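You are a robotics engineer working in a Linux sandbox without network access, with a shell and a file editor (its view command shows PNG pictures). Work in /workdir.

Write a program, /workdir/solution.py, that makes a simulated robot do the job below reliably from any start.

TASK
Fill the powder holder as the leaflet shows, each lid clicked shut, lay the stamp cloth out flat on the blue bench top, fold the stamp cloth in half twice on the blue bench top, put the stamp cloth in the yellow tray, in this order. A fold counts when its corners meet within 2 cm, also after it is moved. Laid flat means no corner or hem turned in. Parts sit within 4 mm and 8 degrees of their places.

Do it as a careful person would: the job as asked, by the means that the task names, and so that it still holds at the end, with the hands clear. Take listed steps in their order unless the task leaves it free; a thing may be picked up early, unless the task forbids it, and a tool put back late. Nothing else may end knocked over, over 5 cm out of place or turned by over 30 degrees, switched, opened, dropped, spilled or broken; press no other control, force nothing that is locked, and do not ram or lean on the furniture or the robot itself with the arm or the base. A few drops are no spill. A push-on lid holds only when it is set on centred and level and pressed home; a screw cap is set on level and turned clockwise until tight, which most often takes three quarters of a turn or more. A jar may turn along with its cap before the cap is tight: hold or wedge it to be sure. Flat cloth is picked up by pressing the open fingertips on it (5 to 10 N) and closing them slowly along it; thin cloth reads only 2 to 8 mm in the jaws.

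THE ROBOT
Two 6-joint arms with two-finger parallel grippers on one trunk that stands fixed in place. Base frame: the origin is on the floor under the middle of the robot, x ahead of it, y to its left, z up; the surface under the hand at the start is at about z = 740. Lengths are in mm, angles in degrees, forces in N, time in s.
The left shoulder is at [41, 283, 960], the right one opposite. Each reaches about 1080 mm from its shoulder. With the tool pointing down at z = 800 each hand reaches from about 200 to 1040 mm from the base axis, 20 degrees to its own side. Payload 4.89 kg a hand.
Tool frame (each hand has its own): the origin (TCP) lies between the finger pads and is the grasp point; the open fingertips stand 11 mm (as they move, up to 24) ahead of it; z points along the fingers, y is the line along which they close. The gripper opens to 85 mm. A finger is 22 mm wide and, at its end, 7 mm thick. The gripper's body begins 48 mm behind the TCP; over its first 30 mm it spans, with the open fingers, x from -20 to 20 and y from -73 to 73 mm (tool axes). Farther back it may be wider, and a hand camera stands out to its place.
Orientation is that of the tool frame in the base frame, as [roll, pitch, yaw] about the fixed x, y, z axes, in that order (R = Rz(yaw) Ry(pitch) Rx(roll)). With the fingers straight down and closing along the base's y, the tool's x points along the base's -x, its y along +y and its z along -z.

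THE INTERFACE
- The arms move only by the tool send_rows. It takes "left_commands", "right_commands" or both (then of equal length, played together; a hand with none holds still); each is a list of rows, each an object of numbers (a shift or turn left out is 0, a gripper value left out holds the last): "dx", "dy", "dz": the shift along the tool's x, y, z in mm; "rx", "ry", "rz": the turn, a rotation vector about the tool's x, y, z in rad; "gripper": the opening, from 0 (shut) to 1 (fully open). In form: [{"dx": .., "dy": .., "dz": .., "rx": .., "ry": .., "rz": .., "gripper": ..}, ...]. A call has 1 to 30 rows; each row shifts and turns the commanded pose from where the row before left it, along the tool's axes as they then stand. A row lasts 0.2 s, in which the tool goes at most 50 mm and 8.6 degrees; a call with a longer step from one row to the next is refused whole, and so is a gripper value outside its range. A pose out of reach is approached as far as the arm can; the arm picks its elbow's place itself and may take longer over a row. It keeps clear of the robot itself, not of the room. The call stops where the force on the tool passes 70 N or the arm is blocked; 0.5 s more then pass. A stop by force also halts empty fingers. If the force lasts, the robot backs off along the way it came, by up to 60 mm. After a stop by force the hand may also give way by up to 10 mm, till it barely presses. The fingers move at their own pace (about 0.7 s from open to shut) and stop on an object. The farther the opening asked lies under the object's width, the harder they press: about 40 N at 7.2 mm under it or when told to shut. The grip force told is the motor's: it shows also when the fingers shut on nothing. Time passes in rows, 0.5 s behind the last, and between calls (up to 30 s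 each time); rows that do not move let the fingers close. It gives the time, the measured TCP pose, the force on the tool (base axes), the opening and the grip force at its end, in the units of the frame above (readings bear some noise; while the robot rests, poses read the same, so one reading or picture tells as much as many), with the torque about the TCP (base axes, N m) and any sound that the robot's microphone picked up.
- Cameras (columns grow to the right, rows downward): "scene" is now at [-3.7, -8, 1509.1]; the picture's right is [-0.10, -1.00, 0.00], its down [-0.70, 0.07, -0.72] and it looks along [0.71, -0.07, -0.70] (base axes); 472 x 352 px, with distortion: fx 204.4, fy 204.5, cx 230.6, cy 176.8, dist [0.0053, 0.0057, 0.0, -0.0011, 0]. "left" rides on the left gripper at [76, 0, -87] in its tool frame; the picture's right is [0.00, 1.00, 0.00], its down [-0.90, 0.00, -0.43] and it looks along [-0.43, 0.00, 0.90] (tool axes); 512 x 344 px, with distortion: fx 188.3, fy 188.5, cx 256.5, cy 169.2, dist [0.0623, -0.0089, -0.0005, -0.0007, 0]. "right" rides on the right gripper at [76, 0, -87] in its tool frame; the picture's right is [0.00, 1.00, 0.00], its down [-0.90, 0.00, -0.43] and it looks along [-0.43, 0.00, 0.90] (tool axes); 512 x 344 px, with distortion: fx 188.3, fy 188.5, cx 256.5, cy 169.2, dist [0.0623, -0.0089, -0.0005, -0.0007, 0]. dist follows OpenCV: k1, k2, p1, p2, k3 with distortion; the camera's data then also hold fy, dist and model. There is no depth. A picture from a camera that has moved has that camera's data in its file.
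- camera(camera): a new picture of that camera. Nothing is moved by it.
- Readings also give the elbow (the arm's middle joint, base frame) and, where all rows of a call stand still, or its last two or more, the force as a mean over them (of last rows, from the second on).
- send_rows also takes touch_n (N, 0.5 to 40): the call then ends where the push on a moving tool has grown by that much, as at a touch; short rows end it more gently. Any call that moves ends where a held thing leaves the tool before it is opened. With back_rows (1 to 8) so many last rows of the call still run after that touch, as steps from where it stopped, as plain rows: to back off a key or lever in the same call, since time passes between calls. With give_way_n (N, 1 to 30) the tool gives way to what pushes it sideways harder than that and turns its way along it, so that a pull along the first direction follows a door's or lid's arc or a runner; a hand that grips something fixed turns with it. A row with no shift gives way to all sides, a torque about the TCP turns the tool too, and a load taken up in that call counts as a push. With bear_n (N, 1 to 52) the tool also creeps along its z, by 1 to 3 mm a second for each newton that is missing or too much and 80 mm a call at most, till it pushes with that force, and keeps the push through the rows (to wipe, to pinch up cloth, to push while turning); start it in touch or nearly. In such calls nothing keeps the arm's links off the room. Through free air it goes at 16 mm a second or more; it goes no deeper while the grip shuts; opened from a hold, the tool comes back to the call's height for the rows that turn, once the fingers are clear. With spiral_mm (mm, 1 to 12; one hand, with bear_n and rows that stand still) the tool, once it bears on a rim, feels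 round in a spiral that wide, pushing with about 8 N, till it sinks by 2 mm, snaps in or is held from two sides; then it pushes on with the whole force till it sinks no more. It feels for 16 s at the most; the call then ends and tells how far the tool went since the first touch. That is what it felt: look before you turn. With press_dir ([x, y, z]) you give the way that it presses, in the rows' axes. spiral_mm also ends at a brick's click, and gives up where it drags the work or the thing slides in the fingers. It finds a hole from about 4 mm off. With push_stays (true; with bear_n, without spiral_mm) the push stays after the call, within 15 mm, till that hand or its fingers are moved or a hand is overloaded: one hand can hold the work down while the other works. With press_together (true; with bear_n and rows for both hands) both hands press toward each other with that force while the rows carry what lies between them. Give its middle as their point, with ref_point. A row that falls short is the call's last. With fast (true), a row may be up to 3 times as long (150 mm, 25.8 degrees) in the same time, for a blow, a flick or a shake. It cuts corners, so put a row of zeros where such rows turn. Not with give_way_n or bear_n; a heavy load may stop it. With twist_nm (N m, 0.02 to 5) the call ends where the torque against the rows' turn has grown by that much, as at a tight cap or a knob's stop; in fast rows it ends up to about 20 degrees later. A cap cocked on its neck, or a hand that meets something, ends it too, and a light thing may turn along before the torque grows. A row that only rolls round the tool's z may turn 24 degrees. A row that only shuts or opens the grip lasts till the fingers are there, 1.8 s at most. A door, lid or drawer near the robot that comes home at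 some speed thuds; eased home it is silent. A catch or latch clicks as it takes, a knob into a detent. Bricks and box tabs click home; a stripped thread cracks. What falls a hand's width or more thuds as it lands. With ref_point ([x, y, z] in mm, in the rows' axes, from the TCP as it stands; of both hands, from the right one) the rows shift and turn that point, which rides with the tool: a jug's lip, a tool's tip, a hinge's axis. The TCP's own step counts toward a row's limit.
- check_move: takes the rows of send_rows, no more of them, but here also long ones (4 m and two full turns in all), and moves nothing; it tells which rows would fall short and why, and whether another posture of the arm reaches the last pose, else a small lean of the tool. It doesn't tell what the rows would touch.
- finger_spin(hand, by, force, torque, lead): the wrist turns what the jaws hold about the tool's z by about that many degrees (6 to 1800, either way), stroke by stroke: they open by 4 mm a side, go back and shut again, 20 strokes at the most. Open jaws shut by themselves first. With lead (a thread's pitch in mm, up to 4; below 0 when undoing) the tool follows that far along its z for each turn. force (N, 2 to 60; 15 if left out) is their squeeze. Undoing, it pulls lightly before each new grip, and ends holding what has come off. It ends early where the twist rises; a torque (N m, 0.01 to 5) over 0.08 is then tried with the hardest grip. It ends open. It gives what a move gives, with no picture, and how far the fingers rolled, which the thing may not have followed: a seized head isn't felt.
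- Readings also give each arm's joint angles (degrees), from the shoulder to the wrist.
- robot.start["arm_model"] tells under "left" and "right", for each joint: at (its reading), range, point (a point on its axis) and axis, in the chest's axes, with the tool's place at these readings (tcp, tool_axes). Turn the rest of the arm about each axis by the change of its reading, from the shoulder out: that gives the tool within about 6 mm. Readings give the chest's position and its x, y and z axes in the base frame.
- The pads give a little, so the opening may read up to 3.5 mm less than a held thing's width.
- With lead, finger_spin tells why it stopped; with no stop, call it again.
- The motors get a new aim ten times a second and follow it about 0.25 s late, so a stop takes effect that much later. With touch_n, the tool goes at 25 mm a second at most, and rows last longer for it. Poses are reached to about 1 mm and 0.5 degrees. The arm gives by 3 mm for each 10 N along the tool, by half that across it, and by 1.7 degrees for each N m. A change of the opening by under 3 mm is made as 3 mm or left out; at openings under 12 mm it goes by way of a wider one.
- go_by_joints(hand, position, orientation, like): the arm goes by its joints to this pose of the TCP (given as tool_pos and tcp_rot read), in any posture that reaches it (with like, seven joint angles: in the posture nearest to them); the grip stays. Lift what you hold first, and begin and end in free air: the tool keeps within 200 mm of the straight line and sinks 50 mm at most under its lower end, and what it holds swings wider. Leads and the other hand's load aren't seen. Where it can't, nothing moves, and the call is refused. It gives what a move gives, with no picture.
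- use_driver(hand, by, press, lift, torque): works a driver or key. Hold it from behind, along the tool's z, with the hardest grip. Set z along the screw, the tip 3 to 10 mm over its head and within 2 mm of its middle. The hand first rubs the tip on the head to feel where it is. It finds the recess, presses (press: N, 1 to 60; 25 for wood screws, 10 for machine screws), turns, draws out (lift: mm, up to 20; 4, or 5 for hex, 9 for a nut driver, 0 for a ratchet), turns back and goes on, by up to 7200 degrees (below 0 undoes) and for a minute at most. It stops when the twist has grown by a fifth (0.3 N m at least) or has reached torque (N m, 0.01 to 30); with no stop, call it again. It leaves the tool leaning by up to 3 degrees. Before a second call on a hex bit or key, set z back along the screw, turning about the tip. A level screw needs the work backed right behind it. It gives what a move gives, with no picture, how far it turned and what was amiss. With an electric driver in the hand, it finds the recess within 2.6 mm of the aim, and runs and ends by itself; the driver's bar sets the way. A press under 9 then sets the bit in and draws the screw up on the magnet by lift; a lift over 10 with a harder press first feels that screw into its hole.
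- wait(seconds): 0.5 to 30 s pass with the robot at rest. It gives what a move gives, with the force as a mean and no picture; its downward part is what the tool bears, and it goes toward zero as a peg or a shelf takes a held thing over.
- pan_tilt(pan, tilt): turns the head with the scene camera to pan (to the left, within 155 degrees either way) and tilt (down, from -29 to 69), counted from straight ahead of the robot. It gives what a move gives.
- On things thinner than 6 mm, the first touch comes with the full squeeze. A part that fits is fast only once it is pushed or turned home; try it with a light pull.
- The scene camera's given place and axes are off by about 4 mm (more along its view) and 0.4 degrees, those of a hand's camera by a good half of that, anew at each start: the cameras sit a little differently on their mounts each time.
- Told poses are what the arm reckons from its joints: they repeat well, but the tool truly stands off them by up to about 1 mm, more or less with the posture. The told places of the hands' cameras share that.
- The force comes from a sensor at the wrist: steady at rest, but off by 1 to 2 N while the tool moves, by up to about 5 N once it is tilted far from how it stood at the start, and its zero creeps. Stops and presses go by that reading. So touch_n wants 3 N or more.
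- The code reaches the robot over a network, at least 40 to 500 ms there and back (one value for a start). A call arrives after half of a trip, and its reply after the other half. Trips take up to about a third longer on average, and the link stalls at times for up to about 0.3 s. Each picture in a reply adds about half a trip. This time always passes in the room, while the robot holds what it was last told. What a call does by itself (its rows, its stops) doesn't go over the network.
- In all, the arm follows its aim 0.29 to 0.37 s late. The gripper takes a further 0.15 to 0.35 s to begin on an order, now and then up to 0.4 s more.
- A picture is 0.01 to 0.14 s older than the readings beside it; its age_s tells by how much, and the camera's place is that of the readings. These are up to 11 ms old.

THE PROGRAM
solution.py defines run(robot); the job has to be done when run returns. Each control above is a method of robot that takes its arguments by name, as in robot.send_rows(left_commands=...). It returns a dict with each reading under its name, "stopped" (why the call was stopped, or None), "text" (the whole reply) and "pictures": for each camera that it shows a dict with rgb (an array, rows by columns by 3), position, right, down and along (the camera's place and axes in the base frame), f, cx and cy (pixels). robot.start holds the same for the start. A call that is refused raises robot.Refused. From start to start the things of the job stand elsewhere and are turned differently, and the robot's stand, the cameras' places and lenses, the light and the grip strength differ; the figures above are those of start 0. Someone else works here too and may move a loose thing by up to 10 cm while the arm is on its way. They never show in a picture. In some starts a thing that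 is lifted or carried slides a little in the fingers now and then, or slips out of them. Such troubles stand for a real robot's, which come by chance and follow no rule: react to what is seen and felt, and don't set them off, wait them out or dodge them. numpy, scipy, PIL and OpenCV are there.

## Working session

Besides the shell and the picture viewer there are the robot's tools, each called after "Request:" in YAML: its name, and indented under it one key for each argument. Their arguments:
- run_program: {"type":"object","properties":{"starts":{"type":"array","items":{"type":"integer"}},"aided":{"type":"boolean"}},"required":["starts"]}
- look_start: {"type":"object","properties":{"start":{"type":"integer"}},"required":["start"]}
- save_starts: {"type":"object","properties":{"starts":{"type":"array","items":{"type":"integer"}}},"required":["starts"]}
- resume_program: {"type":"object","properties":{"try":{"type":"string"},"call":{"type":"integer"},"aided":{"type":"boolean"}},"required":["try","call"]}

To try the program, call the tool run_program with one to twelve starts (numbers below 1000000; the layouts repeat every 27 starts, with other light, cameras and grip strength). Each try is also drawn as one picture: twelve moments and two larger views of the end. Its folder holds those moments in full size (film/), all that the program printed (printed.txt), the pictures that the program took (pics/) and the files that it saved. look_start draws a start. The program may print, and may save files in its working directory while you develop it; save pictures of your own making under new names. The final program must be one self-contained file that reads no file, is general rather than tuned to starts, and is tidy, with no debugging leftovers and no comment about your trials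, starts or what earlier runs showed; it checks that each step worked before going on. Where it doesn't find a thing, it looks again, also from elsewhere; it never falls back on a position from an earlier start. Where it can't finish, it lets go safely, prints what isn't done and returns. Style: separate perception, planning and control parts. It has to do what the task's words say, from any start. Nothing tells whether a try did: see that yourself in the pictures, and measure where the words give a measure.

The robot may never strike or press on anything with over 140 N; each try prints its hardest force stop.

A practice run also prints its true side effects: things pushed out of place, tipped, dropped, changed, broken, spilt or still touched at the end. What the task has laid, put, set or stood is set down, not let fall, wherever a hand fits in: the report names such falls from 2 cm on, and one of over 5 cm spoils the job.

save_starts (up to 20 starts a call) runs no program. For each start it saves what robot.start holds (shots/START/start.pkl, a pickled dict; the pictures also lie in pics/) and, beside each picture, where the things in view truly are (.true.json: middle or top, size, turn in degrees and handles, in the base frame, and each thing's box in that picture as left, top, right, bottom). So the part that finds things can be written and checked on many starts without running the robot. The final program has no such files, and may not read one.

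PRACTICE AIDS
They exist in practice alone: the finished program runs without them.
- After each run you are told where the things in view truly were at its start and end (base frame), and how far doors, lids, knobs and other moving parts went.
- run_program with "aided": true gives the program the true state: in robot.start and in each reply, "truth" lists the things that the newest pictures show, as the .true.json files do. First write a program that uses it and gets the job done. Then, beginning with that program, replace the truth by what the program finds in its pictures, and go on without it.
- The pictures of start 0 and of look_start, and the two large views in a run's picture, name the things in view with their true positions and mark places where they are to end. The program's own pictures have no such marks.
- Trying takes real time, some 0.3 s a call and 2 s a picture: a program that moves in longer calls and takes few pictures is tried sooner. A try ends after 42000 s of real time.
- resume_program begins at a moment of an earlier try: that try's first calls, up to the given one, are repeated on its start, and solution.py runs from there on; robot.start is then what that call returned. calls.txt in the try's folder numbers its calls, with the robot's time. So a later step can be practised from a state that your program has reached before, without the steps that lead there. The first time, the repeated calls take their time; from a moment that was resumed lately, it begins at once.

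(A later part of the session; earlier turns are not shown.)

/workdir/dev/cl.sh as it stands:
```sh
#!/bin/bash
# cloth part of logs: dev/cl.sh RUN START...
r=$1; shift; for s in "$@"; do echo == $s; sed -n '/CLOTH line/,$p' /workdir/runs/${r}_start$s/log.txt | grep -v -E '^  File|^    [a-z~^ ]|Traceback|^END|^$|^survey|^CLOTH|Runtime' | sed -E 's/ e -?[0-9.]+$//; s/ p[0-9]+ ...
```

```bash
cd /workdir && W=190 dev/cl.sh 018 606 607 608 609
```

```text
== 606
L00 t504 0.331 [212,190,62,185] g41 | [[144,-26,1],[209,-65,1],[193,-212,1],[18,-136,1]] o0.33 h58 d [75,147,190,167,192,203]
  pinch ('heap',[[208,-58],[174,-195]],[[-11,0],[115,0]])
  trail [3.4,3] 
L01 t548 0.541 [91,237,271,230] g35 | [[181,140,4],[240,97,1],[262,-81,16],[26,-70,1]] o0.54 h43 d [73,179,236,261,235,271]
  pinch ('hem',[[248,-56],[44,-38]],[[8,10],[-2,20]])
  trail [2.3,2.3] 
L02 t596 0.963 [285,243,282,243] g9 | [[27,-126,1],[30,115,7],[313,119,8],[313,-124,1]] o0.97 h12 d [241,283,243,286,376,370]
LAY_BY_HEM
L03 t612 0.980 [291,244,290,239] g6 | [[-21,-124,-6],[-10,118,8],[279,108,10],[272,-133,3]] o0.97 h10 d [242,289,241,293,379,377]
  take 65 [1.5,1.9] [5,1]
  trail [1.5,1.9] 
L04 t647 1.007 [295,245,293,245] g4 | [[316,-107,1],[298,133,4],[3,118,1],[18,-127,1]] o1 h10 d [240,295,245,298,385,382]
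FOLD
L05 t664 1.006 [294,245,294,245] g5 | [[280,-126,1],[277,116,3],[-17,117,-6],[-17,-127,-5]] o0.99 h9 d [242,294,244,297,383,381]
  take 65 [1.5,1.5] [1,1]
  end [258,99,10,0,1.5] [263,-109,9,0,1.5]
L06 t690 0.514 [249,147,247,148] g4 | [[280,-126,1],[279,116,2],[271,121,15],[278,-124,3]] o0.52 h15 d [242,16,245,3,247,240]
  pinch ('hem',[[242,109],[244,-114]],[[-90,0],[93,0]])
  trail [2.3,3.4] 
L07 t735 0.620 [313,204,117,302] g61 | [[275,-129,3],[67,-4,5],[316,143,6],[322,-99,1]] o0.63 h29 d [242,289,242,55,275,272]
  pinch ('heap',[[299,122],[299,-82]],[[27,0],[146,0]])
L08 t756 0.590 [91,233,311,263] g47 | [[261,-135,1],[70,3,3],[315,133,15],[322,-93,1]] o0.59 h31 d [235,277,226,74,273,269]
  pinch ('hem',[[101,22],[269,-98]],[[-34,0],[-38,0]])
  trail [2.3,3.4] 
L09 t797 0.551 [80,267,284,294] g80 | [[228,-104,4],[244,138,6],[66,-16,1],[256,-154,12]] o0.53 h33 d [242,235,235,57,184,292]
  pinch ('hem',[[96,-2],[270,-126]],[[-33,0],[-37,0]])
  trail [2.3,2.3] 
L10 t836 0.903 [265,245,261,245] g8 | [[28,-115,1],[20,129,6],[262,134,2],[263,-110,7]] o0.92 h8 d [244,242,244,235,341,340]
LAY_BY_HEM
L11 t852 0.896 [261,243,263,244] g6 | [[-21,-114,-3],[-22,128,3],[221,126,2],[214,-117,7]] o0.9 h8 d [242,243,243,235,340,340]
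  take 65 [1.5,1.9] [2,4]
  trail [1.5,1.9] 
L12 t888 1.009 [294,245,295,245] g4 | [[313,-107,4],[300,134,1],[3,116,1],[19,-128,1]] o1 h7 d [241,297,244,294,381,384]
FOLD
L13 t905 1.006 [294,246,293,244] g7 | [[277,-126,4],[278,117,1],[-14,114,-11],[-18,-128,-1]] o1 h5 d [243,292,242,295,377,384]
  take 65 [1.9,1.5] [1,1]
  end [258,99,10,0,1.5] [262,-111,11,0,1.5]
L14 t929 0.512 [249,148,247,147] g4 | [[277,-126,4],[278,117,1],[269,119,12],[278,-125,6]] o0.52 h12 d [243,14,244,2,245,242]
  pinch ('hem',[[241,105],[246,-114]],[[-91,0],[93,0]])
  trail [1.9,4.9] 
L15 t972 0.517 [260,288,234,69] g74 | [[283,-119,1],[65,-14,1],[265,131,1],[297,-99,1]] o0.5 h27 d [241,247,232,24,250,247]
  pinch ('heap',[[263,108],[267,-99]],[[-116,0],[-49,0]])
  trail [2.7,4.9] 
L16 t1012 0.457 [229,258,224,77] g75 | [[263,-99,4],[44,-4,4],[232,129,1],[263,-95,1]] o0.45 h29 d [238,230,226,5,230,237]
  pinch ('hem',[[246,90],[74,-26]],[[17,0],[31,0]])
  trail [2.7,1.9] 
== 607
L00 t430 0.377 [198,107,183,222] g37 | [[140,-20,5],[204,-58,1],[178,-217,1],[-7,-167,4]] o0.38 h50 d [74,161,191,207,200,237]
  pinch ('heap',[[202,-49],[163,-194]],[[-9,0],[123,0]])
  trail [4.8,2.4] 
L01 t467 0.558 [255,117,219,253] g26 | [[153,131,1],[224,128,1],[250,-108,10],[13,-53,2]] o0.56 h36 d [71,237,243,231,258,277]
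  pinch ('hem',[[231,-78],[32,-24]],[[6,10],[-11,20]])
  trail [2.4,2.4] 
L02 t509 0.943 [280,242,266,247] g25 | [[9,-117,1],[21,116,11],[299,120,2],[298,-112,1]] o0.94 h18 d [233,278,232,289,374,358]
LAY_BY_HEM
L03 t524 0.982 [291,245,290,241] g10 | [[-19,-117,-8],[-23,115,0],[264,135,5],[271,-108,2]] o0.98 h9 d [232,287,243,290,379,369]
  take 65 [2,1.5] [4,-2]
  trail [2,1.5] 
L04 t557 1.015 [294,249,297,243] g6 | [[300,-110,2],[312,126,1],[19,152,1],[4,-93,1]] o1 h9 d [236,294,245,296,384,377]
FOLD
L05 t572 1.011 [294,248,294,245] g8 | [[278,-96,2],[277,143,1],[-16,153,-6],[-18,-92,-5]] o0.99 h9 d [239,293,245,296,385,377]
  take 65 [1.5,1.5] [3,-1]
  end [259,131,11,0,1.5] [259,-78,11,0,1.5]
L06 t595 0.508 [246,146,250,148] g5 | [[279,-96,2],[278,143,1],[272,152,7],[274,-93,3]] o0.52 h12 d [239,12,245,5,248,236]
  pinch ('hem',[[239,138],[243,-84]],[[-91,0],[93,0]])
  trail [4.4,2.4] 
L07 t635 0.535 [247,100,274,238] g110 | [[77,32,1],[252,139,4],[275,133,1],[294,-103,1]] o0.53 h25 d [205,23,236,255,222,245]
  pinch ('heap',[[282,116],[269,-89]],[[40,0],[148,0]])
  trail [3.6,2] 
L08 t677 0.486 [248,61,282,266] g102 | [[27,17,1],[183,139,4],[203,138,1],[238,-93,1]] o0.5 h31 d [198,20,233,237,213,238]
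  pinch ('heap',[[210,124],[216,-86]],[[44,0],[135,0]])
  trail [6.8,3.2] 
L09 t718 0.498 [241,67,301,273] g137 | [[32,3,1],[191,138,3],[208,147,1],[236,-95,1]] o0.51 h28 d [208,19,243,226,227,237]
  pinch ('heap',[[217,127],[236,-70]],[[-134,0],[-36,0]])
  trail [6.5,3.6] 
L10 t753 0.480 [264,41,282,289] g113 | [[19,1,1],[201,94,2],[203,129,2],[217,-94,7]] o0.49 h32 d [204,35,223,219,224,188]
  pinch ('heap',[[218,108],[208,-96]],[[36,0],[133,0]])
  trail [5.3,2.7] 
L11 t793 0.445 [276,43,235,236] g36 | [[34,-26,1],[192,110,2],[199,139,1],[223,-83,23]] o0.44 h32 d [208,29,224,198,233,196]
  pinch ('heap',[[216,127],[219,-91]],[[38,0],[143,0]])
  trail [4.1,4.4] [4.1,2.7]
L12 t833 0.461 [294,61,225,243] g53 | [[39,-46,1],[185,104,1],[200,132,1],[218,-82,18]] o0.46 h30 d [209,31,215,183,240,189]
  pinch ('heap',[[215,128],[221,-88]],[[-120,0],[-39,0]])
  trail [2.4,6.5] [2.4,3.2]
L13 t871 0.477 [270,87,220,218] g29 | [[35,-61,1],[187,117,8],[224,117,6],[218,-101,23]] o0.48 h35 d [234,37,218,188,259,220]
LAY_BY_HEM
L14 t889 0.551 [271,102,226,244] g34 | [[-21,-76,-12],[6,155,8],[56,166,1],[172,-27,6]] o0.56 h35 d [233,51,225,199,254,246]
  take 65 [2.7,11.2] [7,-1]
  trail [2.7,10.9] [2.7,2.4]
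L15 t921 0.707 [116,265,315,271] g39 | [[303,-92,21],[275,137,3],[197,198,1],[54,12,20]] o0.71 h28 d [231,99,235,269,309,254]
  pinch ('corner',[[288,109]],[[17,0]])
  trail [3.2,36.4] 
== 608
L00 t398 0.326 [214,130,70,210] g59 | [[160,-41,3],[222,-78,1],[201,-237,12],[34,-133,1]] o0.34 h60 d [72,160,197,156,200,195]
  pinch ('heap',[[220,-67],[186,-222]],[[-6,0],[132,0]])
  trail [6.5,2.7] 
L01 t437 0.778 [265,163,298,239] g31 | [[88,208,1],[224,119,1],[254,-100,5],[18,-77,1]] o0.78 h32 d [162,221,237,293,349,284]
LAY_BY_HEM
L02 t453 0.942 [280,235,291,243] g35 | [[-20,206,-7],[183,144,1],[221,-83,6],[-23,-84,-2]] o0.93 h13 d [212,230,244,290,376,307]
  take 65 [1.5,2] [0,0]
  trail [1.5,2] 
L03 t483 1.009 [295,245,296,243] g5 | [[240,161,4],[-5,147,1],[8,-149,1],[255,-134,1]] o1 h9 d [245,296,247,295,387,382]
  shove [14,0] 0
L04 t494 0.995 [298,242,291,241] g5 | [[250,160,4],[7,144,1],[20,-147,1],[266,-133,1]] o0.99 h9 d [243,291,246,293,383,379]
FOLD
L05 t508 0.995 [296,244,292,240] g5 | [[227,148,4],[-17,145,-3],[-16,-147,-10],[227,-148,1]] o0.99 h8 d [244,292,243,296,382,381]
  take 65 [1.5,2.4] [0,2]
  end [208,129,11,0,1.5] [212,-131,9,0,2.4]
L06 t528 0.505 [297,125,300,117] g7 | [[226,140,4],[220,142,11],[234,-145,14],[227,-156,1]] o0.51 h17 d [9,287,18,296,285,298]
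FOLD
  shove [-187,-130] 89
L07 t544 0.502 [292,122,300,122] g10 | [[-20,84,-6],[-25,77,8],[262,76,10],[272,67,1]] o0.51 h17 d [16,287,16,292,282,297]
  take 65 [2.7,2.4] [3,3]
  end [243,53,10,0,2.4] [242,-23,9,0,2.4]
L08 t566 0.262 [149,128,146,125] g9 | [[263,70,10],[272,64,6],[270,73,2],[274,69,1]] o0.27 h25 d [11,10,5,14,11,7]
STOW
  shove [-226,-60] 88
L09 t585 0.259 [149,126,148,125] g7 | [[-24,76,7],[-18,84,4],[-26,82,-3],[-22,86,-3]] o0.27 h25 d [10,10,5,14,11,8]
  take 65 [4.4] [5]
L10 t612 0.235 [139,126,134,122] g10 | [[68,-306,8],[73,-301,7],[54,-306,8],[64,-386,5]] o0.26 h24 d [7,19,80,80,14,85]
  pinch ('corner',[[76,-331]],[[-48,0]])
  trail [44,2.4] 
L11 t641 0.363 [300,103,305,97] g51 | [[362,-60,2],[170,-37,1],[26,-75,6],[146,-47,1]] o0.35 h37 d [193,149,123,216,336,26]
  pinch ('hem',[[76,-53],[334,-84]],[[-11,20],[-39,20]])
  trail [2,2.7] 
L12 t685 0.530 [360,26,295,224] g22 | [[247,-163,15],[64,-34,19],[206,212,11],[81,53,1]] o0.54 h29 d [223,284,202,272,377,90]
LAY_BY_HEM
L13 t703 0.542 [369,25,288,240] g25 | [[214,-88,2],[-24,-79,16],[-27,203,-1],[-27,2,-27]] o0.55 h24 d [238,282,202,258,377,91]
  take 65 [2,2] [2,2]
  trail [2,2] 
L14 t732 1.001 [295,245,290,245] g6 | [[11,-141,1],[253,-136,1],[254,155,6],[10,152,1]] o0.98 h9 d [242,291,244,293,383,376]
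  pinch ('hem',[[23,122],[241,125]],[[-1,20],[17,20]])
  trail [2.4,2] 
L15 t774 0.992 [289,247,295,241] g6 | [[16,148,1],[16,-94,1],[308,-100,4],[303,142,1]] o0.99 h12 d [242,292,242,287,383,371]
LAY_BY_HEM
L16 t788 0.992 [289,247,294,240] g8 | [[-19,148,-7],[-19,-94,-6],[272,-98,5],[272,142,1]] o1 h8 d [242,291,240,291,381,374]
  take 65 [2,2] [3,-1]
  trail [2,1.5] 
L17 t818 1.012 [295,246,295,245] g4 | [[312,129,3],[299,-112,11],[6,-104,1],[16,140,1]] o1 h11 d [241,293,244,296,384,379]
FOLD
L18 t834 1.002 [292,246,291,246] g6 | [[277,143,3],[276,-100,11],[-17,-104,-3],[-18,139,-6]] o0.99 h11 d [243,293,243,295,384,379]
  take 65 [1.5,1.5] [0,-1]
  end [257,126,9,0,1.5] [260,-85,12,0,1.5]
L19 t855 0.512 [248,145,251,148] g5 | [[278,143,3],[278,-99,12],[269,-103,10],[270,141,4]] o0.52 h14 d [242,10,244,8,246,240]
  pinch ('hem',[[243,129],[248,-89]],[[-91,0],[93,0]])
  trail [2.4,8.8] [2.4,3.6]
L20 t888 0.541 [250,241,268,107] g105 | [[84,-18,2],[286,-91,1],[289,-111,1],[303,124,1]] o0.52 h34 d [214,20,235,261,225,215]
  pinch ('heap',[[279,108],[284,-99]],[[33,0],[132,0]])
L21 t905 0.517 [244,245,266,89] g102 | [[89,-13,2],[290,-89,1],[293,-108,2],[308,120,1]] o0.52 h32 d [214,19,228,256,225,209]
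  pinch ('heap',[[285,103],[281,-96]],[[-144,0],[-36,0]])
== 609
L00 t474 0.328 [213,142,60,215] g53 | [[160,-141,3],[222,-178,1],[202,-337,12],[27,-228,1]] o0.34 h56 d [72,160,206,158,200,201]
  pinch ('heap',[[220,-166],[187,-319]],[[-10,20],[135,0]])
  trail [3.1,2.8] 
L01 t515 0.880 [259,222,306,230] g14 | [[15,176,1],[214,124,3],[253,-107,1],[20,-118,1]] o0.87 h22 d [205,234,233,294,369,310]
LAY_BY_HEM
L02 t529 0.962 [279,239,296,244] g26 | [[-18,176,-7],[198,130,1],[226,-116,3],[-20,-117,-2]] o0.96 h14 d [220,247,246,293,380,329]
  take 65 [1.6,1.6] [-1,0]
  trail [1.6,1.6] 
L03 t560 1.006 [294,245,293,246] g15 | [[242,158,2],[5,142,13],[-2,-144,3],[245,-137,3]] o1 h13 d [237,286,247,295,388,368]
  shove [45,0] 0
L04 t572 0.995 [299,242,289,245] g14 | [[283,159,2],[47,139,13],[40,-141,4],[287,-137,3]] o1 h13 d [237,280,247,296,386,365]
  pinch ('hem',[[271,-98],[52,-103]],[[-16,20],[3,20]])
  trail [2.5,7.8] [2.5,2.8]
L05 t614 0.919 [273,249,263,240] g15 | [[2,131,1],[12,-108,12],[280,-110,1],[285,100,1]] o0.9 h26 d [239,268,210,284,367,343]
LAY_BY_HEM
L06 t629 0.950 [264,249,286,244] g19 | [[-19,130,-6],[-20,-109,9],[263,-122,1],[267,107,1]] o0.94 h24 d [239,283,229,287,378,359]
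  take 65 [1.6,1.9] [-1,0]
  trail [1.6,1.9] 
L07 t662 1.019 [295,248,297,246] g9 | [[323,109,1],[325,-127,10],[38,-149,2],[25,94,1]] o1 h10 d [236,287,243,298,384,372]
FOLD
L08 t677 1.013 [296,247,295,246] g10 | [[278,100,1],[272,-138,9],[-16,-149,-5],[-18,94,-8]] o0.98 h9 d [238,288,243,296,385,371]
  take 65 [1.6,1.6] [1,1]
  end [256,82,10,0,1.6] [263,-130,9,0,1.6]
L09 t698 0.549 [248,159,250,158] g15 | [[296,101,1],[297,-130,3],[276,-146,6],[269,99,7]] o0.56 h10 d [231,26,245,27,247,230]
  pinch ('hem',[[260,89],[258,-123]],[[-92,0],[92,0]])
  trail [3.7,2.5] 
L10 t738 0.555 [256,112,244,266] g95 | [[271,134,1],[75,21,4],[285,-116,3],[282,122,24]] o0.56 h33 d [226,250,238,28,250,231]
  pinch ('heap',[[272,111],[266,-95]],[[41,0],[134,0]])
  trail [4.3,3.7] [3.1,3.1]
L11 t776 0.559 [258,120,227,271] g80 | [[211,159,1],[25,17,4],[243,-117,4],[253,118,1]] o0.57 h32 d [234,255,235,58,277,249]
  pinch ('heap',[[228,105],[227,-92]],[[27,0],[121,0]])
L12 t794 0.563 [260,124,214,270] g51 | [[211,158,1],[28,11,4],[242,-119,5],[256,118,1]] o0.58 h32 d [234,250,237,60,278,251]
  pinch ('heap',[[236,104],[228,-97]],[[37,0],[119,0]])
L13 t812 0.560 [263,123,210,270] g49 | [[211,158,1],[29,14,4],[244,-120,4],[259,119,1]] o0.58 h32 d [232,253,239,61,279,252]
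  pinch ('heap',[[232,101],[227,-89]],[[35,0],[120,0]])
L14 t836 0.558 [256,129,211,263] g50 | [[211,158,1],[31,10,4],[246,-118,9],[260,122,1]] o0.57 h32 d [233,250,240,60,278,254]
  pinch ('heap',[[235,103],[228,-93]],[[37,0],[119,0]])
  trail [2.5,2.8] 
L15 t874 0.911 [288,239,255,246] g18 | [[-24,135,-28],[-5,-97,4],[269,-76,5],[245,159,3]] o0.92 h15 d [234,274,236,271,362,357]
  shove [45,0] 0
L16 t887 0.934 [269,241,286,244] g10 | [[-1,132,1],[37,-98,4],[298,-81,3],[287,160,3]] o0.94 h17 d [233,261,241,289,367,359]
LAY_BY_HEM
L17 t903 0.983 [289,244,291,243] g9 | [[-21,134,-2],[-16,-101,4],[272,-110,7],[268,133,3]] o1 h11 d [235,288,243,289,381,367]
  take 65 [1.9,1.6] [2,1]
  trail [1.9,1.6] 
L18 t934 1.013 [296,248,297,242] g4 | [[312,128,5],[301,-110,6],[7,-107,1],[17,141,1]] o1 h6 d [238,294,248,295,385,379]
FOLD
L19 t949 1.005 [292,245,294,246] g4 | [[277,142,5],[276,-100,6],[-13,-106,-9],[-20,140,-3]] o1 h6 d [242,289,246,297,381,381]
  take 65 [1.6,1.6] [0,1]
  end [257,124,11,0,1.6] [263,-85,11,0,1.6]
L20 t972 0.508 [247,144,249,148] g5 | [[278,143,4],[281,-98,7],[276,-104,6],[272,142,5]] o0.51 h14 d [241,7,246,6,247,240]
  pinch ('hem',[[242,130],[246,-89]],[[-91,0],[93,0]])
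  trail [2.5,2.5] 
```

```bash
cd /workdir && cat src/c2_cloth_sight.py src/d3_cloth_plan.py
```

```text
# ======================================================================================
# Perception: the cloth.
# ======================================================================================

CLOTH_SIZE = np.array([298.0, 240.0])


class Cloth:
    """The cloth's outline on the bench, and the four-sided figure that fits it best.

    The figure's corners and the outline's tips go counter-clockwise, a long side first.
    """

    def __init__(self, outline, whole):
        self.outline, self.whole = outline, whole
        moments = cv2.moments(outline)
        self.centre = np.array([moments['m10'], moments['m01']]) / moments['m00']
        self.spread = moments['m00'] / CLOTH_SIZE.prod()
        _, size, turn = cv2.minAreaRect(outline)
        self.size = np.sort(size)[::-1]
        self.turn = turn if size[0] > size[1] else turn + 90
        self.ends = [int(np.argmax(outline @ heading(self.turn + a))) for a in (225, 315, 45, 135)]
        self.tips = outline[self.ends].astype(float)
        lines = [self._side(self.ends[k], self.ends[(k + 1) % 4]) for k in range(4)]
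        crossings = np.array([np.cross(lines[k - 1], lines[k]) for k in range(4)])
        self.corners = crossings[:, :2] / np.where(np.abs(crossings[:, 2:]) > 1e-6, crossings[:, 2:], 1e-6)
        self.sides = np.linalg.norm(np.roll(self.corners, -1, 0) - self.corners, axis=1)
        self.gaps = np.linalg.norm(self.corners - self.tips, axis=1)

    @classmethod
    def seen_in(cls, view, near, z):
        """The largest patch of the cloth's colour round that place, or None."""
        low = np.asarray(near[:2]) - 330
        points = at_height(plan_grid(low, low + 660, 1.0), z)
        clear = view.sample(view.clear, points)
        patch = cv2.GaussianBlur(view.sample(view.likeness('purple', 0.18), points) * clear, (0, 0), 1) > 0.5
        patch = cv2.morphologyEx(np.uint8(patch), cv2.MORPH_OPEN, np.ones((3, 3)))
        contours, _ = cv2.findContours(patch, cv2.RETR_EXTERNAL, cv2.CHAIN_APPROX_NONE)
        contour = max(contours, key=cv2.contourArea, default=None)
        if contour is None or cv2.contourArea(contour) < 4000:
            return None
        cells = contour[:, 0, ::-1]
        whole = cv2.erode(clear, np.ones((9, 9)), borderValue=0)[tuple(cells.T)].min() > 0.5
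        outline = np.float32(ndimage.gaussian_filter1d(cells + low, 1.5, axis=0, mode='wrap'))
        return cls(outline if cv2.contourArea(outline, True) > 0 else outline[::-1].copy(), whole)

    def _side(self, first, last):
        """The line, as [a, b, c] of ax + by + c = 0, along the outline between two of its points."""
        count = max((last - first) % len(self.outline), 8)
        points = self.outline[(first + np.arange(count // 12, count - count // 12)) % len(self.outline)]
        vx, vy, x, y = cv2.fitLine(points, cv2.DIST_HUBER, 1.0, 0.01, 0.01).ravel()
        return np.array([-vy, vx, vy * x - vx * y], float)

    def side(self, k):
        return self.corners[[k % 4, (k + 1) % 4]]

    def side_facing(self, way, among=range(4)):
        """The number of the figure's side that faces that way most nearly."""
        return max(among, key=lambda k: -left_of(unit(np.diff(self.side(k), axis=0)[0])) @ way)

    def is_flat(self):
        return self.spread > 0.97 and self.gaps.max() < 11 and (self.sides > np.tile(CLOTH_SIZE, 2) - 7).all()

    def is_folded(self, times, slack):
        """Whether it is as small a rectangle as a cloth that is neatly halved once or twice."""
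        for shares in ((0.5, 1), (1, 0.5)) if times == 1 else ((0.5, 0.5),):
            excess = self.sides - np.tile(np.sort(CLOTH_SIZE * shares)[::-1], 2)
            if excess.max() < slack and excess.min() > -14 and self.gaps.max() < 14:
                return True
        return False

    def overhang(self, front):
        """The left and right ends of the part that stands out over the bench's edge, or None."""
        beyond = self.outline[self.outline[:, 0] < front - 4]
        return beyond[[np.argmax(beyond @ [-1, side]) for side in (1, -1)]] if len(beyond) > 60 else None

    def wedge(self, index, reach):
        """The outline's angle at one of its points, and the way into the cloth from there."""
        ring = np.roll(self.outline, -index, 0) - self.outline[index]
        beyond = np.linalg.norm(ring, axis=1) > reach
        ahead, behind = bearing(ring[beyond.argmax()]), bearing(ring[::-1][beyond[::-1].argmax()])
        angle = (behind - ahead) % 360
        return angle, heading(ahead + angle / 2)

    def points(self):
        """Where the outline is pointed like a corner: (index, how unlike a corner) for each such place."""
        indices = np.arange(0, len(self.outline), 2)
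        angles = np.array([[self.wedge(i, reach)[0] for reach in (14, 30)] for i in indices])
        mean = angles.mean(1)
        best = (mean == ndimage.minimum_filter1d(mean, 25, mode='wrap')) & (mean < 145)
        return list(zip(indices[best], np.maximum(angles[best] - [100, 95], 0).mean(1)))

    def hems(self):
        """Stretches of the outline that look like a whole hem, as (flaw, first index, last index)."""
        found = []
        for (first, first_flaw), (second, second_flaw) in itertools.permutations(self.points(), 2):
            stretch = np.roll(self.outline - self.outline[first], -first, 0)[:(second - first) % len(self.outline) + 1]
            wave = np.abs(stretch @ left_of(unit(stretch[-1]))).max()
            short = CLOTH_SIZE - np.linalg.norm(stretch[-1])
            miss = np.maximum(short - 4, -2 * (short + 6)).clip(0).min()
            if wave < 38 and miss < 30:
                found.append((0.5 * (first_flaw + second_flaw) + 0.5 * wave + miss, first, second))
        return found


# ======================================================================================
# Planning: the cloth.
# ======================================================================================

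# `closings` are the bearings along which the fingers close; `length` is how far the cloth will hang down from them.
Pinch = collections.namedtuple('Pinch', 'cost hands points closings swerves length')
FAR, LEFT, NEAR, RIGHT = range(4)
# The way of a hem that is folded over, in shares of its length: low, so that it never pulls on what lies.
FOLD_WAY = np.array([[0, 0.05], [0.04, 0.1], [0.12, 0.18], [0.22, 0.27], [0.32, 0.34], [0.42, 0.38], [0.52, 0.37],
                     [0.62, 0.32], [0.72, 0.25], [0.82, 0.17], [0.91, 0.09], [0.97, 0.035], [1, 0]])


def plan_line(world, blocks):
    """The y at which there is most room to lay the cloth out."""
    lines = CLOTH_LINE + np.arange(-90, 130, 10)
    area = plan_grid((world.front, -165), (world.front + CLOTH_SIZE[0] + 20, 166), 15.0).reshape(-1, 2)
    room = [min(block.gap(area + [0, line]).min() for block in blocks) for line in lines]
    return lines[np.argmax(np.minimum(room, 15) - 0.15 * np.abs(lines - CLOTH_LINE))]


def length_from(ends):
    """How far the cloth extends from the hem between these ends."""
    return CLOTH_SIZE[int(np.linalg.norm(ends[1] - ends[0]) > CLOTH_SIZE.mean())]


def quarter(degrees):
    """Which of FAR, LEFT, NEAR and RIGHT lies that way."""
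    return round(degrees / 90) % 4


def best_hem(cloth, doubts):
    """The likeliest whole hem, given how doubtful each quarter is, as (quarter, first, last); or None."""
    rated = []
    for flaw, first, last in cloth.hems():
        facing = quarter(bearing(cloth.outline[last] - cloth.outline[first]) - 90)
        rated.append((flaw + doubts[facing], facing, first, last))
    return min(rated)[1:] if rated and min(rated)[0] < 24 else None


def walls_of(tray):
    return [Block(tray.at(side * (tray.half - 3)), tray.top, np.where(side, 3, tray.half), tray.turn)
            for side in np.array([[1, 0], [0, 1], [-1, 0], [0, -1]])]


def hem_pinches(cloth, first, last, opening):
    """Pinches at a hem's ends. They close across it, as closing along it would have to stretch it."""
    ends = cloth.outline[[first, last]]
    angles = np.clip([cloth.wedge(index, 55)[0] for index in (first, last)], 60, 92)
    sides = bearing(ends[1] - ends[0]) + np.array([angles[0], 180 - angles[1]])
    points = ends + heading(sides) * (opening / 2 + 10) + heading(sides + [-90, 90]) * 13
    return [Pinch(cost, HANDS, points[::way], sides[::way], (0, 15, -15), length_from(ends) - opening - 8)
            for cost, way in ((0, -1), (40, 1))]


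def heap_pinches(cloth, opening):
    """Pinches at pairs of a crumpled cloth's points that may be the ends of a hem."""
    pinches = []
    for (first, first_flaw), (second, second_flaw) in itertools.permutations(cloth.points(), 2):
        ends = cloth.outline[[first, second]]
        across = (cloth.outline - ends[0]) @ left_of(unit(ends[1] - ends[0]))
        inward = np.array([cloth.wedge(index, 32)[1] for index in (first, second)])
        if 120 < np.linalg.norm(ends[1] - ends[0]) < 310:
            cost = 0.6 * (first_flaw + second_flaw + min(across.max(), -across.min()))
            pinches.append(Pinch(cost, HANDS, ends + inward * (opening / 2 + 2), bearing(inward) + 90,
                                 (0, 20, -20, 40, -40, 65, -65, 90), CLOTH_SIZE[1] - 20))
    return sorted(pinches, key=lambda pinch: pinch.cost)[:16]


def corner_pinches(cloth, way, opening):
    """Pinches for one hand at the cloth's points, those that lie farthest that way first."""
    indices = [index for index, _ in cloth.points()] or cloth.ends
    return [Pinch((cloth.centre - cloth.outline[index]) @ way, [hand], [cloth.outline[index] + inward * (opening / 2 + 6)],
                  [bearing(inward) + 90], (0, 20, -20, 45, -45, 90), CLOTH_SIZE[0])
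            for index in indices for inward in cloth.wedge(index, 32)[1:] for hand in HANDS]


def lift_of(pinch):
    """How far the hands turn when they lift the pinch, and how far apart they then are."""
    if len(pinch.hands) == 1:
        return 0.0, 150.0
    across = pinch.points[0] - pinch.points[1]
    return wrap(90 - bearing(across)), np.clip(np.linalg.norm(across) - 10, 150, 260)


def pinch_poses(hand, point, closings, turn, opening, blocks):
    """Poses with the fingertips on the bench at that point, from which the hand can turn that far, with costs."""
    number, flip, lean = (a.ravel() for a in np.meshgrid(range(len(closings)), (-90, 90), (0, 10, -10, 20, -20, 30, -30)))
    lowest = np.stack([11.0 * np.sign(lean), 0 * lean, np.full(lean.shape, tip_ahead(opening))], -1)
    poses = unwound(hand, pose_with(lowest, at_height(point, BENCH_Z), closings[number] + flip, lean))
    stretch, roll = arm_posture(hand, shifted(poses, dz=75))[:2]
    good = within_reach(hand, poses, 3) & within_reach(hand, shifted(poses, dz=75), 3)
    good &= (clearance(hand, poses, opening + 6, blocks) > 2) & (np.abs(poses[:, 3] + turn + 15 * SIDE[hand]) < 150)
    costs = np.abs(lean) + 0.4 * np.abs(closings[number] - closings[0]) + 0.04 * np.abs(roll) + 0.2 * (stretch - 780).clip(0)
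    order = [k for k in np.argsort(costs) if good[k]][:12]
    return poses[order], costs[order]


def plan_lift(pinches, opening, front, blocks):
    """The best of the pinches that the hands can make, and their poses; or None."""
    plans = []
    for pinch in pinches:
        turn, span = lift_of(pinch)
        poses, costs = zip(*(pinch_poses(hand, point, closing + np.array(pinch.swerves), turn, opening, blocks)
                             for hand, point, closing in zip(pinch.hands, pinch.points, pinch.closings)))
        if not all(map(len, poses)) or abs(turn) > 120 or min(x for x, _ in pinch.points) < front + 6:
            continue
        total = costs[0]
        if len(poses) == 2:
            pairs = poses[0][:, None], poses[1][None]
            lifted = (p * np.eye(6)[3] + [front, SIDE[hand] * span / 2, TRAVEL_Z, turn, 0, 0] for hand, p in zip(HANDS, pairs))
            apart = np.minimum(hands_apart(*pairs, opening=60) - 5, hands_apart(*lifted, opening=0))
            total = costs[0][:, None] + costs[1] + 0.5 * np.maximum(50 - apart, 0) + 1e4 * (apart < 12)
        best = np.unravel_index(total.argmin(), total.shape)
        plans.append((pinch.cost + 0.3 * total[best] + 0.25 * abs(turn), pinch,
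                      {hand: options[k] for hand, options, k in zip(pinch.hands, poses, best)}))
    best = min(plans, key=lambda plan: plan[0], default=[np.inf])
    return best[1:] if best[0] < 1e3 else None


def plan_tow(ends, goal, blocks):
    """The hands' first and last poses for drawing a hem square to `goal` by its ends; None if they cannot."""
    turn, span = wrap(-90 - bearing(ends[1] - ends[0])), np.linalg.norm(ends[1] - ends[0])
    places = np.array([[46, span / 2 - 28], [46, 28 - span / 2]])
    starts, goals = ({hand: np.array([*place, BENCH_Z + tip_ahead(0), yaw, 0, 0]) for hand, place in zip(HANDS, pair)}
                     for pair, yaw in ((ends.mean(0) + turned(places, -turn), -turn), (goal + places, 0)))
    free = all(within_reach(hand, shifted(starts[hand], dz=75))
               and clearance(hand, traced([starts[hand], goals[hand]]), 0, blocks).min() > 4 for hand in HANDS)
    return (starts, goals) if free else None


def swing(starts, ends, count=8):
    """Paths on which both hands turn about the point between them, drawn back as far as their reach demands."""
    shares = np.linspace(0, 1, count + 1)[1:, None]
    paths = {hand: starts[hand] + (unwound(hand, ends[hand]) - starts[hand]) * shares for hand in HANDS}
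    middle = (paths['left'] + paths['right'])[:, :2] / 2
    first, last = ((poses['left'] - poses['right'])[:2] / 2 for poses in (starts, ends))
    half = turned(first, wrap(bearing(last) - bearing(first)) * shares[:, 0])
    half *= 1 + (np.linalg.norm(last) / np.linalg.norm(first) - 1) * shares
    backs = np.arange(0, 120, 5)[:, None, None] * np.eye(6)[0]
    paths = {hand: np.hstack([middle + SIDE[hand] * half, paths[hand][:, 2:]]) - backs for hand in HANDS}
    least = np.all([within_reach(hand, paths[hand]) for hand in HANDS], 0).argmax(0)
    return {hand: paths[hand][least, np.arange(count)] for hand in HANDS}


def wiped(hand, pose, opening):
    """Where fingers that have opened on the cloth go to draw out the pleat that they leave."""
    way = unit(axes_of(pose)[:2, 1])
    return shifted(pose, *(way * np.sign(way @ [1, SIDE[hand]]) * opening / 2 + [2, 6 * SIDE[hand]]))


def plan_shove(press, end, turn, opening, blocks):
    """A hand and its two poses for sliding the cloth by a point that it presses on; None if there are none."""
    plans = []
    for hand, offset, lean in itertools.product(HANDS, (0, 45, -45, 90, -90), (0, 15, -15, 30, -30)):
        yaws = offset - 15 * SIDE[hand] + np.array([-turn, turn]) / 2
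        poses = pose_with([11.0 * np.sign(lean), 0, tip_ahead(opening)], at_height([press, end], BENCH_Z), yaws, lean)
        path = traced([shifted(poses[0], dz=75), *poses, shifted(poses[1], dz=80)])
        if within_reach(hand, path, 3).all() and clearance(hand, path, opening, blocks).min() > 4:
            plans.append((arm_posture(hand, path)[0].max() + abs(offset) + 10 * abs(lean), hand, poses))
    return min(plans, key=lambda plan: plan[0])[1:] if plans else None


def first_reachable(hands, options, poses_of, spare=8.0):
    """The first option whose poses, given by poses_of(hand, option), these hands can all reach."""
    return next((option for option in options if all(within_reach(hand, poses_of(hand, option), spare).all()
                                                     for hand in hands)), options[-1])


def arc(start, end, height, angles):
    """Points of half an ellipse that rises from start and comes down at end."""
    angles = np.radians(angles)[:, None]
    return start + (end - start) * (1 - np.cos(angles)) / 2 + UP * height * np.sin(angles)
```

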